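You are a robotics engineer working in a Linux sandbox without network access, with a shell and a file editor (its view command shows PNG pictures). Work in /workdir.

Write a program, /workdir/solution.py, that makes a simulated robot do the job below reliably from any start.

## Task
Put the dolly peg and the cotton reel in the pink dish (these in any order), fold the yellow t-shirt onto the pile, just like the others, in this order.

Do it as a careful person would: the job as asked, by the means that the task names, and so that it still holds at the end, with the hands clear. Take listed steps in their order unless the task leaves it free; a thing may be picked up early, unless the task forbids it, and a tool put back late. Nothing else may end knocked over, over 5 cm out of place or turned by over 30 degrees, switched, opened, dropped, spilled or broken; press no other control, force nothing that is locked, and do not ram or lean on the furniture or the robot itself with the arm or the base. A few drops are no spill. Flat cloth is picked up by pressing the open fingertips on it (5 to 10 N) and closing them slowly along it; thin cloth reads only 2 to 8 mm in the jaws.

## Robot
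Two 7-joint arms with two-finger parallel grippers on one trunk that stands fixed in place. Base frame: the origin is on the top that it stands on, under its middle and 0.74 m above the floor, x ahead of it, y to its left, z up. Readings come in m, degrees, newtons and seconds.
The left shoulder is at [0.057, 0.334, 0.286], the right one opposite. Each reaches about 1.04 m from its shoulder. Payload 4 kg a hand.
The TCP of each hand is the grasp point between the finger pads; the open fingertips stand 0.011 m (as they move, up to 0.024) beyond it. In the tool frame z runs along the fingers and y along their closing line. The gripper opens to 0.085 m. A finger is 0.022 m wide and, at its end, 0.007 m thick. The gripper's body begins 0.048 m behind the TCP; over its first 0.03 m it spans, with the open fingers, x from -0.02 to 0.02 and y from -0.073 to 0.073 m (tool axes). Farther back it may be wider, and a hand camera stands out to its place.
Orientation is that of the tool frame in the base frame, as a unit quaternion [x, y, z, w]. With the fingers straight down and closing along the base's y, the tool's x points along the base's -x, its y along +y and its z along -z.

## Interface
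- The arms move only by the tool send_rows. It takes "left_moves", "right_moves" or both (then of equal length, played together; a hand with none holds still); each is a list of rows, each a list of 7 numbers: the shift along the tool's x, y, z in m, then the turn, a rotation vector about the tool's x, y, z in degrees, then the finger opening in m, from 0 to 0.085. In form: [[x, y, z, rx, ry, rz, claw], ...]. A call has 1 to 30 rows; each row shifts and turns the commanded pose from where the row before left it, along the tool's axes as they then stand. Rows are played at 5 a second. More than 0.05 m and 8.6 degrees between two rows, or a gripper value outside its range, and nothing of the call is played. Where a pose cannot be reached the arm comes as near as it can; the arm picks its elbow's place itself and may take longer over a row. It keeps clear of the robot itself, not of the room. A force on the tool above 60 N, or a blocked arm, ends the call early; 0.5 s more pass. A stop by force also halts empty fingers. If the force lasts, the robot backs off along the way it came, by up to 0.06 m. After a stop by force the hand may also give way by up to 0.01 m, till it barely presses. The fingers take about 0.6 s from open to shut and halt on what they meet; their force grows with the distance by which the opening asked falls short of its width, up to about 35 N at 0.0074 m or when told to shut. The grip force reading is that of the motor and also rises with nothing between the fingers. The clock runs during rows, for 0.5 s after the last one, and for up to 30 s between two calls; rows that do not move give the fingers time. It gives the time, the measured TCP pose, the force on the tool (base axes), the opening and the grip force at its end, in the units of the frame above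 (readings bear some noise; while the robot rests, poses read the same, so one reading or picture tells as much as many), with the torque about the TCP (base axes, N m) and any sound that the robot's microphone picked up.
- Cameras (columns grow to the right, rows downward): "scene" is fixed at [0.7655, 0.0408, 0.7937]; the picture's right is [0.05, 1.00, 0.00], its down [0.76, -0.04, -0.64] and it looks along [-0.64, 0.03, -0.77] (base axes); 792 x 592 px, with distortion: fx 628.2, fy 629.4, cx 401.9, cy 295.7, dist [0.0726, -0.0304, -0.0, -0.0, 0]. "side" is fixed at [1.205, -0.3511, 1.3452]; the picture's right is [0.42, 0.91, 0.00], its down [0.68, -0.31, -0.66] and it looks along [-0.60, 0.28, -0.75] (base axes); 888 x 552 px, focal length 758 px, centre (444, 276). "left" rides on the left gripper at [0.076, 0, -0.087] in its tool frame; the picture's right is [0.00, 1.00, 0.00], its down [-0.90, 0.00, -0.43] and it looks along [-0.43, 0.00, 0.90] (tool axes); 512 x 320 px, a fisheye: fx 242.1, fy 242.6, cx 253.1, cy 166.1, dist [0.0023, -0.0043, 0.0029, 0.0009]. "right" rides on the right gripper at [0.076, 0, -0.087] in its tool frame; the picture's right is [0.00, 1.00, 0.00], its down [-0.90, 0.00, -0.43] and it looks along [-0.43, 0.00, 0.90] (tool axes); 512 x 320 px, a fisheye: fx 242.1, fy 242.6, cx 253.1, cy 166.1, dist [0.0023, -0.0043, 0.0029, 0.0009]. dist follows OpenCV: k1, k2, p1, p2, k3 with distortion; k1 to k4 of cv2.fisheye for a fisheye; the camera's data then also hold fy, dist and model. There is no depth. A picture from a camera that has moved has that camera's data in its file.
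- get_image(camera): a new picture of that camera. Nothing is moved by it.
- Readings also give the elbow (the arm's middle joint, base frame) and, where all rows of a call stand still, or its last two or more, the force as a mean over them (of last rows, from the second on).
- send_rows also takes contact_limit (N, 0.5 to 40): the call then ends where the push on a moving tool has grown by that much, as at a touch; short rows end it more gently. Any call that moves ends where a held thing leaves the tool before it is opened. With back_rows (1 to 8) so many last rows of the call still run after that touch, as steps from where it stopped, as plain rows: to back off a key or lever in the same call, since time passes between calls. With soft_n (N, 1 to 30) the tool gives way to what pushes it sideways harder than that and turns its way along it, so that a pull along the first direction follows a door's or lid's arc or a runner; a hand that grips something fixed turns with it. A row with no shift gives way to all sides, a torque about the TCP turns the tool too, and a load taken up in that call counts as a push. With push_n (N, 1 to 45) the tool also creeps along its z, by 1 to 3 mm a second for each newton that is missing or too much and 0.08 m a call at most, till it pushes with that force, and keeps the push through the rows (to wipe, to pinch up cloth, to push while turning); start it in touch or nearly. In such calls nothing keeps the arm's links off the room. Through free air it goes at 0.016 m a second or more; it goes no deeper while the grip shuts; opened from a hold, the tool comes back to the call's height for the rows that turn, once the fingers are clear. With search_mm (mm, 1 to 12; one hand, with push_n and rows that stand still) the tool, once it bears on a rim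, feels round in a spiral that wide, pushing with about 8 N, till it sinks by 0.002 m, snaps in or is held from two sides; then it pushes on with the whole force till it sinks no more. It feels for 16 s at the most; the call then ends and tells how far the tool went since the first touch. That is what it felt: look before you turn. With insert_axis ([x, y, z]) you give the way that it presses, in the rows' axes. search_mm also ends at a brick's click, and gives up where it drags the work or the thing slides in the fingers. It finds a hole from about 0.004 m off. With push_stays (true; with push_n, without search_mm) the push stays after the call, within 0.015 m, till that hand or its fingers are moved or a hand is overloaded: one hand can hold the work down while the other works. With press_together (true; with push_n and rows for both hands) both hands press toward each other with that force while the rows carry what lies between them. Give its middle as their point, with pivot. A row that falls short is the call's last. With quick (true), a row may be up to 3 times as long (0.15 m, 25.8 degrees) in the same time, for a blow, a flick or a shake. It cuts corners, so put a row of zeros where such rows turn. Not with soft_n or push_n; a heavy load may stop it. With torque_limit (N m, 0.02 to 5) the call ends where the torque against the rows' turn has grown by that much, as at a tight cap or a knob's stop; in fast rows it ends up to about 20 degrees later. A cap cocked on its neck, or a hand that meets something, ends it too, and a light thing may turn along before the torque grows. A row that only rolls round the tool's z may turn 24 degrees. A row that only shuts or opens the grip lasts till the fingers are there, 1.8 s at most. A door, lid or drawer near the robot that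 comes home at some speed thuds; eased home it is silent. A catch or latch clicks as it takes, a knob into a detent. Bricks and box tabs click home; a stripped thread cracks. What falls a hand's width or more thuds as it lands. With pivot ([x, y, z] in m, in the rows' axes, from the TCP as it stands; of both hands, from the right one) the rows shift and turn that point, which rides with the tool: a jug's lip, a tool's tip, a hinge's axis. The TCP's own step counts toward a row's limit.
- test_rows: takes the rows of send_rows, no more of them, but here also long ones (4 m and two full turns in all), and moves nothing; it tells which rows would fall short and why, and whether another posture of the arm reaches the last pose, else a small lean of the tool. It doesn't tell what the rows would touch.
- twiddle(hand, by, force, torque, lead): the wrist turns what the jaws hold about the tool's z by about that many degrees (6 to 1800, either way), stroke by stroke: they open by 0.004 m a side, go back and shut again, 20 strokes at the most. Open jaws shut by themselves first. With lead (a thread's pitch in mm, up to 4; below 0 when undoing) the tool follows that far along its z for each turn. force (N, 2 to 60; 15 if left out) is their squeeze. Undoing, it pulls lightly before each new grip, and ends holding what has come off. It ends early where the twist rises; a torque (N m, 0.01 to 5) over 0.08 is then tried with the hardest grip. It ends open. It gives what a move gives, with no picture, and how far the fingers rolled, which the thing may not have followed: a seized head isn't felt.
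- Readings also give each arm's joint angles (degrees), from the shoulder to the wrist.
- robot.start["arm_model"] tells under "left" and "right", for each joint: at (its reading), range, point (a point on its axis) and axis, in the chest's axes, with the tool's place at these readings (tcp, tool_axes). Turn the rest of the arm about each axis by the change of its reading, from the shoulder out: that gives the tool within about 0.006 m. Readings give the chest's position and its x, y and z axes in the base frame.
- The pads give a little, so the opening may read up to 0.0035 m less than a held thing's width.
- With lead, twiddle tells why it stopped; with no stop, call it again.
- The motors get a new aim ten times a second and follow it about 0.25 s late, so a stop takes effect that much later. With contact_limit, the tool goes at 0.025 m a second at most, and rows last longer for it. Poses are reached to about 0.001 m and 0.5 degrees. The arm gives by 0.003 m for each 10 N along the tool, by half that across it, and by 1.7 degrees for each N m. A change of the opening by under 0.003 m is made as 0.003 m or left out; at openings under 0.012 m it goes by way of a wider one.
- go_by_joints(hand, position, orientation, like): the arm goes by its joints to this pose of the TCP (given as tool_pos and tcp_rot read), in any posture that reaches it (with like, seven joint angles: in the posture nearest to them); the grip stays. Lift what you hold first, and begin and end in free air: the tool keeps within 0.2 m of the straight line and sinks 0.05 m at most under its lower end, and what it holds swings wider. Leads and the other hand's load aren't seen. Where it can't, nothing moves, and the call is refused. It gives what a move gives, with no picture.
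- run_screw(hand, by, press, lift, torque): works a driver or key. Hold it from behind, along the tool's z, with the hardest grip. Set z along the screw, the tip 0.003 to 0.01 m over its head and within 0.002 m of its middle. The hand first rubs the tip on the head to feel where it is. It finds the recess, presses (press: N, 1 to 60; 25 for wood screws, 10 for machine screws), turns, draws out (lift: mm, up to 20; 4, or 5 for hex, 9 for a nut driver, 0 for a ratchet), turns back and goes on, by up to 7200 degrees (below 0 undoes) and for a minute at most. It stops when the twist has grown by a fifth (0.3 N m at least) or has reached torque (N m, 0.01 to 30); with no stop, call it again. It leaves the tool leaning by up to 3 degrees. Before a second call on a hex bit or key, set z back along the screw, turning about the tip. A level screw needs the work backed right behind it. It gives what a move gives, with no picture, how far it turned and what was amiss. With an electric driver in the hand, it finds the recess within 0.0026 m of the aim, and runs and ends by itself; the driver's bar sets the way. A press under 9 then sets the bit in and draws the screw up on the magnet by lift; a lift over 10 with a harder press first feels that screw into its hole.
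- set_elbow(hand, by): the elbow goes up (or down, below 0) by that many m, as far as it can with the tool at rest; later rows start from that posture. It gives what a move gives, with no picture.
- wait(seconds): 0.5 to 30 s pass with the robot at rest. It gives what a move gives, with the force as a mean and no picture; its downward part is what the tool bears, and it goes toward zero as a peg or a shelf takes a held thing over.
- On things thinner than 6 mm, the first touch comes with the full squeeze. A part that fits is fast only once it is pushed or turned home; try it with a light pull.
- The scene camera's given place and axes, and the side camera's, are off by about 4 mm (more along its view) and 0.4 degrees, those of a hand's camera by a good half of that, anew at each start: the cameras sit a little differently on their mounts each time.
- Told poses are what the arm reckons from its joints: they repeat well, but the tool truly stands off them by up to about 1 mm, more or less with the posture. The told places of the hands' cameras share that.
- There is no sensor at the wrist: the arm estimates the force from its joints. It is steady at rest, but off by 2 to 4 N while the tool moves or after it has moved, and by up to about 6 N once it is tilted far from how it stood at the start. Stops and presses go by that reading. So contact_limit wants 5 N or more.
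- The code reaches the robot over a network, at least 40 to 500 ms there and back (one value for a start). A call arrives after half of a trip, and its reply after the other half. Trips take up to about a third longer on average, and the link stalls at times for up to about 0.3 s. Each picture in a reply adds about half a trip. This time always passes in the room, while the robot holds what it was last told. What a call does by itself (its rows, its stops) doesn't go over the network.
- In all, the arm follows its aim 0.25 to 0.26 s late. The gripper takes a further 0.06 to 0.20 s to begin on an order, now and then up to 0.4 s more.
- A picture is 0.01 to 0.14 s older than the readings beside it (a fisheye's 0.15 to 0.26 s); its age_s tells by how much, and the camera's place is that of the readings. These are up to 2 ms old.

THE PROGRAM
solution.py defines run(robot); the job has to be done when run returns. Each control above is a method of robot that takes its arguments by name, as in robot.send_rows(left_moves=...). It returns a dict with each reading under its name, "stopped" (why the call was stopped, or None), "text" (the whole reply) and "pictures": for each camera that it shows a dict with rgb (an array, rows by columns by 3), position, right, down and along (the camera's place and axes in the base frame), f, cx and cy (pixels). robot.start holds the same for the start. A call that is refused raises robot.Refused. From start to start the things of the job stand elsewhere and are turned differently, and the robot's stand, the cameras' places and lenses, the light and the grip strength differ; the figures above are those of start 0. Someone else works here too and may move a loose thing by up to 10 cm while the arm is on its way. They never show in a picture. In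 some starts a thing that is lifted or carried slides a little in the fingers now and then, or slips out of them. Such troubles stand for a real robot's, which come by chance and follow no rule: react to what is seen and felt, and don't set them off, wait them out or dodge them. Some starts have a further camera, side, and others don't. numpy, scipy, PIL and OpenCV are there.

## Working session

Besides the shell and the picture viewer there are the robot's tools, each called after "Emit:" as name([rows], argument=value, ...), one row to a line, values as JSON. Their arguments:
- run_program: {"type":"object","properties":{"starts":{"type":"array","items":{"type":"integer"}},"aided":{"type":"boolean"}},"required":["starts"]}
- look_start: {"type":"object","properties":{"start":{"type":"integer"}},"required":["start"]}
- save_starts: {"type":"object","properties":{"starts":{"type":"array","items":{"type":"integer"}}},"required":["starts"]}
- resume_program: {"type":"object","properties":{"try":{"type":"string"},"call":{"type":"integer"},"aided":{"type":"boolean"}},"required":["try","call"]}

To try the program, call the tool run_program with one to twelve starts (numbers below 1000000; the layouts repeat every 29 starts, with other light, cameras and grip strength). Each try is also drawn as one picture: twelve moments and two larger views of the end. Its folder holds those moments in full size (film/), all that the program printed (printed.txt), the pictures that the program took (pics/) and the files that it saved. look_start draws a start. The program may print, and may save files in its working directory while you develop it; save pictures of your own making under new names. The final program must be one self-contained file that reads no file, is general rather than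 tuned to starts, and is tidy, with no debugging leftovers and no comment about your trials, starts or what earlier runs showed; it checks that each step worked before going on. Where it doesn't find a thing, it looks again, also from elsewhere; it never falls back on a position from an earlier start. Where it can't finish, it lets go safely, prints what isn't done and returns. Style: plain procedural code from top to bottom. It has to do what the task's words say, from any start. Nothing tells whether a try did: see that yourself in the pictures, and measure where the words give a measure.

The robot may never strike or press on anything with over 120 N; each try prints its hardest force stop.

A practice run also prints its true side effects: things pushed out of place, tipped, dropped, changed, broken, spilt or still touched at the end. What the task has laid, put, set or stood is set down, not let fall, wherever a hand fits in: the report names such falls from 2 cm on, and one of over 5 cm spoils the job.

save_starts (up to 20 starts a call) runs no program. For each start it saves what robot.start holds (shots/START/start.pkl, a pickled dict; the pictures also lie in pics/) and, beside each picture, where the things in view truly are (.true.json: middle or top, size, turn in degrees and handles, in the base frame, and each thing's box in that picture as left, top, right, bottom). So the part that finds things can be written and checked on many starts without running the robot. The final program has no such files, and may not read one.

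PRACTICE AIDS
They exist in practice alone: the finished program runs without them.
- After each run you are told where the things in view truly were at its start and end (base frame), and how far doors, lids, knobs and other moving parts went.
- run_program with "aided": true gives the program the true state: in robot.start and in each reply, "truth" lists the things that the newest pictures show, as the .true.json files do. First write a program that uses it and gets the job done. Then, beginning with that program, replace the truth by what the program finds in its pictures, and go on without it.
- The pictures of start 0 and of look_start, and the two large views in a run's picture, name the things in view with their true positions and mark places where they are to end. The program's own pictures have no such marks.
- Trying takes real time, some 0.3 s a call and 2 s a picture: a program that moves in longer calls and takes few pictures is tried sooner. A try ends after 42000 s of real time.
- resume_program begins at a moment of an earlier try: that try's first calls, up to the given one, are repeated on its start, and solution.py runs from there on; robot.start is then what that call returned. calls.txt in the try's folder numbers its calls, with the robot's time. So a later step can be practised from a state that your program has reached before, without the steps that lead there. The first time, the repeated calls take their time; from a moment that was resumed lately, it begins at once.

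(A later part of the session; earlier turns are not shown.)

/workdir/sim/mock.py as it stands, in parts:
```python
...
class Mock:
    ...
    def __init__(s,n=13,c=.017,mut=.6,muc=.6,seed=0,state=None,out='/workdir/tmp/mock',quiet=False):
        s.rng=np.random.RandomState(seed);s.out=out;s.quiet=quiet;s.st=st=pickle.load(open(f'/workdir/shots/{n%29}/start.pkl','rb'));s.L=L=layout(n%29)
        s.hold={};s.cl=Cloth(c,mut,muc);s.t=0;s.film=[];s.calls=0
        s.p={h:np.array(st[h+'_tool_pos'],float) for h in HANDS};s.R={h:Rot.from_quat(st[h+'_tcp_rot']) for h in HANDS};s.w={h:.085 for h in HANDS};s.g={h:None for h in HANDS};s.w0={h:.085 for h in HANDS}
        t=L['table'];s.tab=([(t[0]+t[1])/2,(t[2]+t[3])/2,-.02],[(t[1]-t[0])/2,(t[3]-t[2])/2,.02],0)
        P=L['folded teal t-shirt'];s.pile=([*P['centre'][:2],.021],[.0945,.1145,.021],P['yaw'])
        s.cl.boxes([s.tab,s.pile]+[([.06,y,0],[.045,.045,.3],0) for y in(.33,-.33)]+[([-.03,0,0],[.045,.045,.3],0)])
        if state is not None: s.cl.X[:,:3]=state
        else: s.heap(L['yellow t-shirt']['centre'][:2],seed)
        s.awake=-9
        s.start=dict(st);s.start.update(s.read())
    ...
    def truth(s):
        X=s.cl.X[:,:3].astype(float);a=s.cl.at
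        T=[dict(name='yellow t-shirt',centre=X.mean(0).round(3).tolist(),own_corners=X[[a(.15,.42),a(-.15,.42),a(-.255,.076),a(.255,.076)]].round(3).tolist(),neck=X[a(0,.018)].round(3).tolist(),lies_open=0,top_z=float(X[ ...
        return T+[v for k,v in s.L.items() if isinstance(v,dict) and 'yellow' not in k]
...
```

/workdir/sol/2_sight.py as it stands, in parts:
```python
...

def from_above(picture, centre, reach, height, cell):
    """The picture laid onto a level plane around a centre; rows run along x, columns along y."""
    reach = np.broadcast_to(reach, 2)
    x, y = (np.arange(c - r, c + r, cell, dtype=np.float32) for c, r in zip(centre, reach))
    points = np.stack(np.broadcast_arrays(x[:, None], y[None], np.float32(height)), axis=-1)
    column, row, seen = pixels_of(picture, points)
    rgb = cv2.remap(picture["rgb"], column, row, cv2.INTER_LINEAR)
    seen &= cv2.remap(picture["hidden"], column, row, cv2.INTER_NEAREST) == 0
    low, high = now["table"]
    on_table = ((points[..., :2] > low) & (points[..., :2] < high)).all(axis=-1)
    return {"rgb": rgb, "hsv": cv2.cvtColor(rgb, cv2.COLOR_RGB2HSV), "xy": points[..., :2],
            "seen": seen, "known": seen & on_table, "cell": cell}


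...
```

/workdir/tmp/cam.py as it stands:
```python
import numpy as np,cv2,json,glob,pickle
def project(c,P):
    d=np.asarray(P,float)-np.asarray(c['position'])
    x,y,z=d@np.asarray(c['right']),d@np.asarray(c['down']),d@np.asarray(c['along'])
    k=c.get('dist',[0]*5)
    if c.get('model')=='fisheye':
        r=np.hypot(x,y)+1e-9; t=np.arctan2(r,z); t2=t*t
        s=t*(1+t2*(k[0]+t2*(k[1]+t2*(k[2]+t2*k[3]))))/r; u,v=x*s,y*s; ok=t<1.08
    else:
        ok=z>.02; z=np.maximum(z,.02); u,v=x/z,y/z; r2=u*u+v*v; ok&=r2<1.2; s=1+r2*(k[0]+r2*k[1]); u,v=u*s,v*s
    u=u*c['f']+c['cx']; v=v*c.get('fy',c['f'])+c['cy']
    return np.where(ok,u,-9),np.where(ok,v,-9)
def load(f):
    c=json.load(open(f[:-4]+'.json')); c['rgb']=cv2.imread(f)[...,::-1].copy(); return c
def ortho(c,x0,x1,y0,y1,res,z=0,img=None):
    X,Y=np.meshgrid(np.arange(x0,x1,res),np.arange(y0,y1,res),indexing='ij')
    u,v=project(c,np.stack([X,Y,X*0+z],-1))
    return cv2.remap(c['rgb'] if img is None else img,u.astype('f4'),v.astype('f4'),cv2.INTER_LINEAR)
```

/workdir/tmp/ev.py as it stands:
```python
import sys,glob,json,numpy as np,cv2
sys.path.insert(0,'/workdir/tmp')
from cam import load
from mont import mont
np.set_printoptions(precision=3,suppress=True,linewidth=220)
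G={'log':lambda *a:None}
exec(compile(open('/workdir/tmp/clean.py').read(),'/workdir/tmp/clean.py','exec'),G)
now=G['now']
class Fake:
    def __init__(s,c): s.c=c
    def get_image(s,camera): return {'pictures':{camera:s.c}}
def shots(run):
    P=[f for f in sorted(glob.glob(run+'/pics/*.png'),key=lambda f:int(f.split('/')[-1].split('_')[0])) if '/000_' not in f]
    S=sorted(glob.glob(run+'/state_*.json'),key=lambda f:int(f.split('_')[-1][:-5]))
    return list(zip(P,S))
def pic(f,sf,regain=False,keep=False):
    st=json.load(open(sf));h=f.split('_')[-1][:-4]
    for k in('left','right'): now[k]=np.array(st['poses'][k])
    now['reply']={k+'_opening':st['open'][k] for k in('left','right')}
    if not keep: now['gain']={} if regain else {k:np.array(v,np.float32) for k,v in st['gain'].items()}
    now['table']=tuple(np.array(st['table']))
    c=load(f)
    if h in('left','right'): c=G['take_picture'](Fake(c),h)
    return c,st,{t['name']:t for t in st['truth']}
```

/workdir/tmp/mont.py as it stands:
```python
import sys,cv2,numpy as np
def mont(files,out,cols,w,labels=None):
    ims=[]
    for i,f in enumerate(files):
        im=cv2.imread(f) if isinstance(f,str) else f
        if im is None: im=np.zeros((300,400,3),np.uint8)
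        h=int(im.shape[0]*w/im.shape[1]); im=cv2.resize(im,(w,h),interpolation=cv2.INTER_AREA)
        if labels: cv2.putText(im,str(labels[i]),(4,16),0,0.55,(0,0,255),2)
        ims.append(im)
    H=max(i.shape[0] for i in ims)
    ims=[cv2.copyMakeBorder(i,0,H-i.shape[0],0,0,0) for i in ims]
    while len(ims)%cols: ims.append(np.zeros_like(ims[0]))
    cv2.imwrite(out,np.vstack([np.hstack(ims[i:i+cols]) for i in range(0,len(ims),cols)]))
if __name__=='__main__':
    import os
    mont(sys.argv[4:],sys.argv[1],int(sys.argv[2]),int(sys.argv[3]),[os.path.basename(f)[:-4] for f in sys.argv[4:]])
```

View /workdir/tmp/a.png

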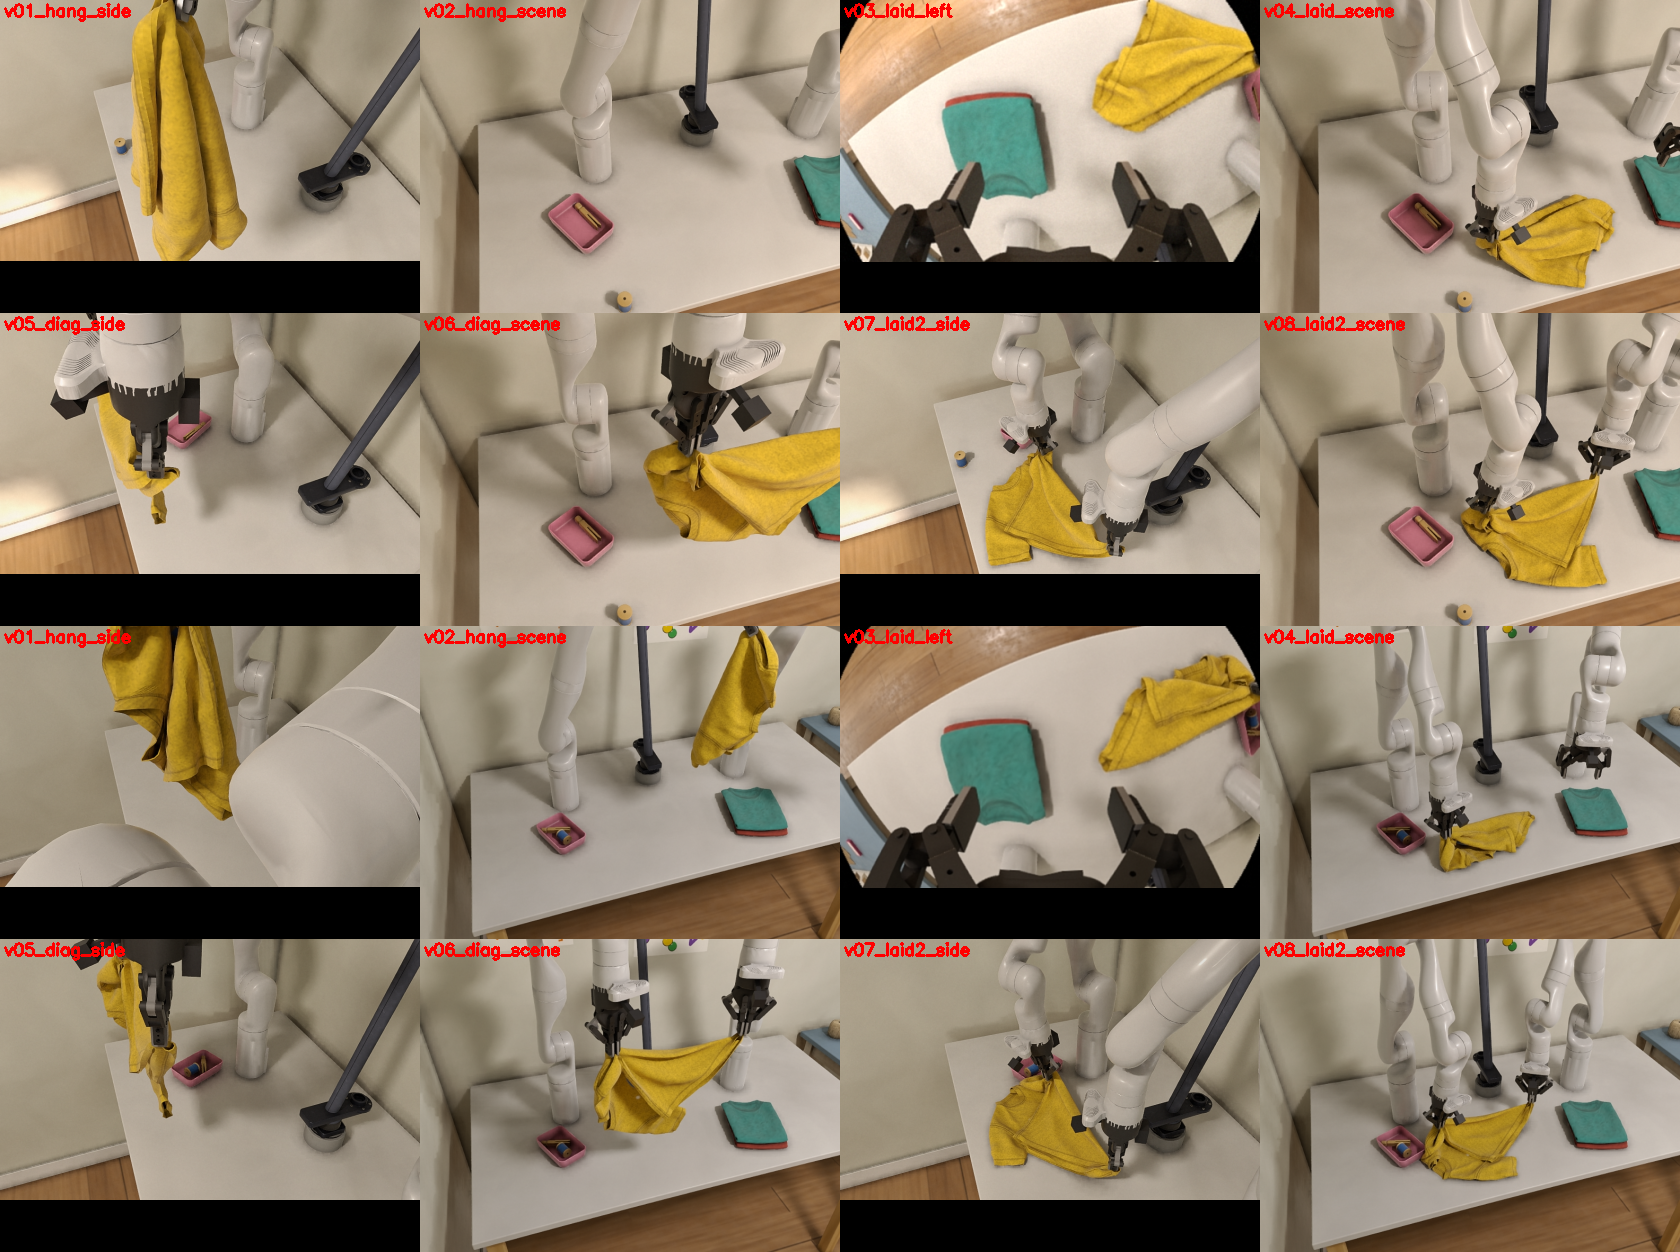

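```bash
cd /workdir/tmp; cat ../runs/006_start42/printed.txt | cut -c1-260 | tail -32; cat > d.py <<'E'
from ev import *
ims=[]
for run in sorted(glob.glob('/workdir/runs/009_*'))[1:]:
    for f,sf in shots(run)[4:12]:
        c,st,T=pic(f,sf)
        k='yellow t-shirt'
        if st['who']=='take_picture/look_at/find' and k in T:
            t=np.array(T[k]['centre'][:2]);v=G['from_above'](c,t,.16,.025,.0008);im=v['rgb'][...,::-1].copy()
            for i,p in enumerate(T[k]['own_corners']+[T[k]['neck'],T[k]['centre']]):
                q=((np.array(p[:2])-v['xy'][0,0])/.0008).astype(int);cv2.circle(im,(int(q[1]),int(q[0])),4,(0,0,255),-1);cv2.putText(im,'0123NC'[i],(int(q[1])+5,int(q[0])),0,.5,(255,0,0),2)
            ims.append(im);break
mont(ims[:8],'a.png',4,400)
E
python d.py
```

```text
variant 1
ik left [19. 11. -0. 95.  0. 74.  0.] 0.0
  got [20.4, 11.1, 1.0, 95.4, -0.2, 73.4, 0.7] None
ik right [  5.   7.  -0. 110.   0.  63.  -5.] 0.0
  got [2.0, 7.2, -3.2, 110.1, 0.4, 62.8, -5.2] None
dolly peg t=25.2 real=71 l: p[0.4204, 0.2002, 0.2997] F[0.5, -0.1, 1.1] o0.0851 g0.0 r: p[0.3556, -0.1632, 0.0265] F[-0.6, 0.9, 0.6] o0.0152 g21.7
put t=32.0 real=103 l: p[0.4205, 0.2002, 0.2996] F[0.3, 0.0, 1.0] o0.0851 g0.2 r: p[0.2127, -0.3696, 0.1499] F[-1.2, 0.4, -0.8] o0.0304 g0.0
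cotton reel t=36.0 real=114 l: p[0.4204, 0.2002, 0.2997] F[0.4, -0.1, 0.9] o0.0851 g0.1 r: p[0.3759, -0.3558, 0.0325] F[-0.2, 0.5, -0.1] o0.0 g16.6
put t=41.7 real=132 l: p[0.4204, 0.2002, 0.2997] F[-0.3, -0.2, 0.9] o0.0851 g0.1 r: p[0.2383, -0.4106, 0.1498] F[-2.1, 0.1, 1.5] o0.0455 g0.2
over t=45.3 real=154 l: p[0.4204, 0.2001, 0.2997] F[-0.3, -0.1, 1.0] o0.0851 g0.1 r: p[0.2829, -0.0118, 0.0607] F[-1.0, -0.1, -0.6] o0.0405 g0.1
push t=47.0 real=235 l: p[0.4204, 0.2002, 0.2997] F[-0.3, 0.0, 1.1] o0.0851 g0.1 r: p[0.2829, -0.0122, 0.0467] F[-1.0, 0.2, 0.1] o0.0405 g0.7
shut t=52.4 real=578 l: p[0.4204, 0.2002, 0.2997] F[-0.4, -0.1, 0.8] o0.0851 g0.0 r: p[0.2824, -0.0115, 0.0334] F[-2.3, 0.0, 8.0] o0.0048 g21.9
    # right joints allow a turn about the tool's z of: [270.0, -210.0]
hang t=57.5 real=832 l: p[0.4993, 0.45, 0.3003] F[-1.4, -0.1, 0.1] o0.0851 g0.0 r: p[0.3774, 0.0862, 0.6777] F[0.0, -0.3, -0.7] o0.0044 g21.6
   shirt {'centre': [0.398, 0.12, 0.498], 'own_corners': [[0.442, 0.178, 0.322], [0.447, 0.167, 0.457], [0.402, 0.102, 0.667], [0.352, 0.159, 0.304]], 'neck': [0.392, 0.043, 0.479], 'lies_open': 0.11, 'top_z': 0.687}
laid t=63.5 real=1091 l: p[0.3808, 0.1383, 0.2498] F[2.0, 0.1, 0.6] o0.0851 g0.0 r: p[0.3633, -0.2603, 0.1186] F[-0.8, -0.3, -0.6] o0.0044 g21.5
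   shirt {'centre': [0.348, -0.114, 0.03], 'own_corners': [[0.329, 0.078, 0.015], [0.484, -0.081, 0.003], [0.384, -0.263, 0.092], [0.298, 0.011, 0.002]], 'neck': [0.335, -0.137, 0.002], 'lies_open': 0.35, 'top_z': 0.113}
tip [0.328 0.07 ] [-0.093  0.996]
over t=67.5 real=1254 l: p[0.3299, 0.0488, 0.039] F[0.5, 1.0, 0.2] o0.0396 g0.0 r: p[0.3633, -0.2599, 0.1187] F[-0.8, 0.0, -0.5] o0.0044 g21.8
push t=69.3 real=1346 l: p[0.3303, 0.0491, 0.027] F[0.2, 0.4, 2.6] o0.04 g0.4 r: p[0.3633, -0.2599, 0.1187] F[-0.7, 0.0, -0.5] o0.0044 g21.9
shut t=71.9 real=1495 l: p[0.3309, 0.0483, 0.0268] F[-0.3, 0.4, 8.3] o0.0039 g13.4 r: p[0.3633, -0.2599, 0.1187] F[-0.7, -0.1, -0.5] o0.0044 g21.6
    # left joints allow a turn about the tool's z of: [200.0, -280.0]
spread t=75.7 real=1734 l: p[0.4204, 0.0775, 0.4764] F[0.0, -0.1, -0.6] o0.0037 g22.2 r: p[0.4206, -0.2369, 0.4802] F[-0.5, 0.5, -1.6] o0.0044 g21.7
   shirt {'centre': [0.428, -0.116, 0.358], 'own_corners': [[0.399, 0.1, 0.458], [0.475, -0.088, 0.265], [0.442, -0.24, 0.454], [0.424, -0.032, 0.162]], 'neck': [0.406, -0.248, 0.277], 'lies_open': 0.18, 'top_z': 0.474}
laid2 t=80.2 real=2066 l: p[0.1997, 0.0781, 0.1] F[2.1, 1.7, 2.1] o0.0037 g21.8 r: p[0.2418, -0.2375, 0.0986] F[-0.8, -0.1, -1.4] o0.0044 g21.6
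   shirt {'centre': [0.288, -0.117, 0.026], 'own_corners': [[0.182, 0.104, 0.085], [0.396, -0.08, 0.012], [0.26, -0.243, 0.075], [0.458, -0.025, 0.001]], 'neck': [0.335, -0.233, 0.001], 'lies_open': 0.44, 'top_z': 0.093}
```

View /workdir/tmp/a.png

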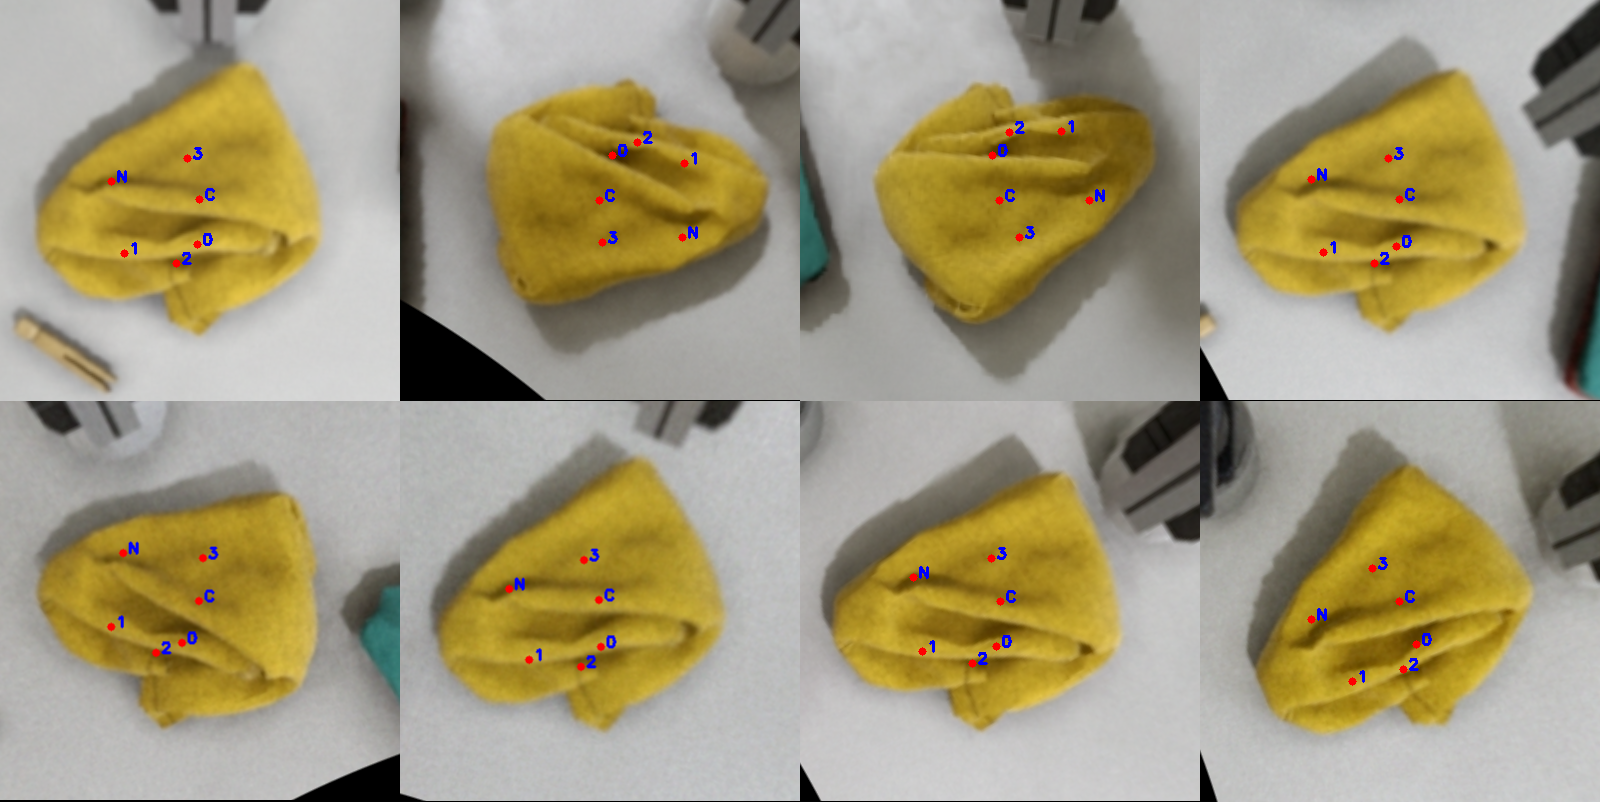

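```bash
cd /workdir/tmp; cat > d.py <<'E'
from ev import *
for run in sorted(glob.glob('/workdir/runs/009_*'))[1:]:
    for f,sf in shots(run)[4:12]:
        c,st,T=pic(f,sf)
        k='yellow t-shirt'
        if st['who']=='take_picture/look_at/find' and k in T:
            t=np.array(T[k]['centre'][:2]);oc=np.array(T[k]['own_corners'])[:,:2]
            ang=G['bearing'](oc[2]-oc[3])-G['bearing']([.285-.201,.009-.02])
            v=G['from_above'](c,t,.25,.025,.002);m=G['blobs'](v,G['coloured'](v,'yellow'),.005)[0]
            cont=max(cv2.findContours(m.astype('u1'),0,1)[0],key=len);hull=cv2.convexHull(cont)
            dep=np.array([cv2.pointPolygonTest(hull,(float(p[0]),float(p[1])),True) for p in cont[:,0]])*.002
            P=v['xy'][cont[:,0,1],cont[:,0,0]];n=P[np.argmax(dep)];cen=v['xy'][m].mean(0)
            sec=dep[np.linalg.norm(P-n,axis=1)>.05].max()
            R=np.array([[np.cos(ang),np.sin(ang)],[-np.sin(ang),np.cos(ang)]])
            print(run[-7:],'notch',R@(n-t)+[.234,.029],'cen',R@(cen-t)+[.234,.029],round(dep.max(),3),round(sec,3),m.sum()*4e-6);break
E
python d.py; grep -A1 "^over" ../runs/006_start158/printed.txt | head -3 | cut -c1-200; grep shirt ../runs/006_start158/printed.txt
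```

```text
_start1 notch [ 0.303 -0.005] cen [0.237 0.018] 0.023 0.006 0.029835999999999998
start10 notch [ 0.304 -0.001] cen [0.241 0.021] 0.017 0.005 0.02742
start11 notch [0.302 0.001] cen [0.239 0.021] 0.016 0.007 0.027327999999999998
start13 notch [ 0.304 -0.007] cen [0.238 0.02 ] 0.021 0.006 0.029415999999999998
_start2 notch [0.303 0.   ] cen [0.239 0.024] 0.021 0.006 0.029339999999999998
start22 notch [ 0.301 -0.008] cen [0.236 0.018] 0.023 0.007 0.02992
start26 notch [ 0.302 -0.012] cen [0.237 0.018] 0.021 0.007 0.029751999999999997
_start3 notch [ 0.304 -0.01 ] cen [0.24  0.021] 0.019 0.005 0.029311999999999998
_start4 notch [ 0.305 -0.005] cen [0.239 0.02 ] 0.023 0.007 0.030195999999999997
_start6 notch [ 0.303 -0.008] cen [0.238 0.021] 0.02 0.005 0.028943999999999998
_start8 notch [0.307 0.001] cen [0.239 0.022] 0.023 0.007 0.030979999999999997
over t=43.2 real=161 l: p[0.4201, 0.2005, 0.3002] F[-0.2, -1.3, -0.3] o0.0851 g0.2 r: p[0.2857, -0.0033, 0.059] F[1.2, -0.1, -0.7] o0.0399 g0.1
push t=44.8 real=244 l: p[0.4201, 0.2005, 0.3002] F[0.0, -1.2, -0.1] o0.0851 g0.1 r: p[0.286, -0.0035, 0.0395] F[0.7, 0.1, -1.4] o0.0399 g0.1
--
   shirt {'centre': [0.385, 0.09, 0.479], 'own_corners': [[0.335, 0.141, 0.291], [0.356, 0.151, 0.417], [0.398, 0.109, 0.647], [0.379, 0.03, 0.287]], 'neck': [0.44, 0.141, 0.484], 'lies_open': 0.12, 'top_z': 0.667}
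   shirt {'centre': [0.322, -0.134, 0.028], 'own_corners': [[0.255, 0.069, 0.005], [0.319, -0.042, 0.038], [0.371, -0.25, 0.081], [0.295, -0.031, 0.001]], 'neck': [0.402, -0.175, 0.009], 'lies_open': 0.29, 'top_z': 0.112}
   shirt {'centre': [0.408, -0.144, 0.347], 'own_corners': [[0.417, 0.088, 0.447], [0.454, -0.111, 0.262], [0.434, -0.239, 0.44], [0.389, -0.085, 0.145]], 'neck': [0.437, -0.273, 0.271], 'lies_open': 0.18, 'top_z': 0.471}
   shirt {'centre': [0.274, -0.147, 0.024], 'own_corners': [[0.206, 0.086, 0.069], [0.368, -0.113, 0.021], [0.245, -0.244, 0.059], [0.423, -0.079, 0.001]], 'neck': [0.337, -0.299, 0.008], 'lies_open': 0.47, 'top_z': 0.096}
```

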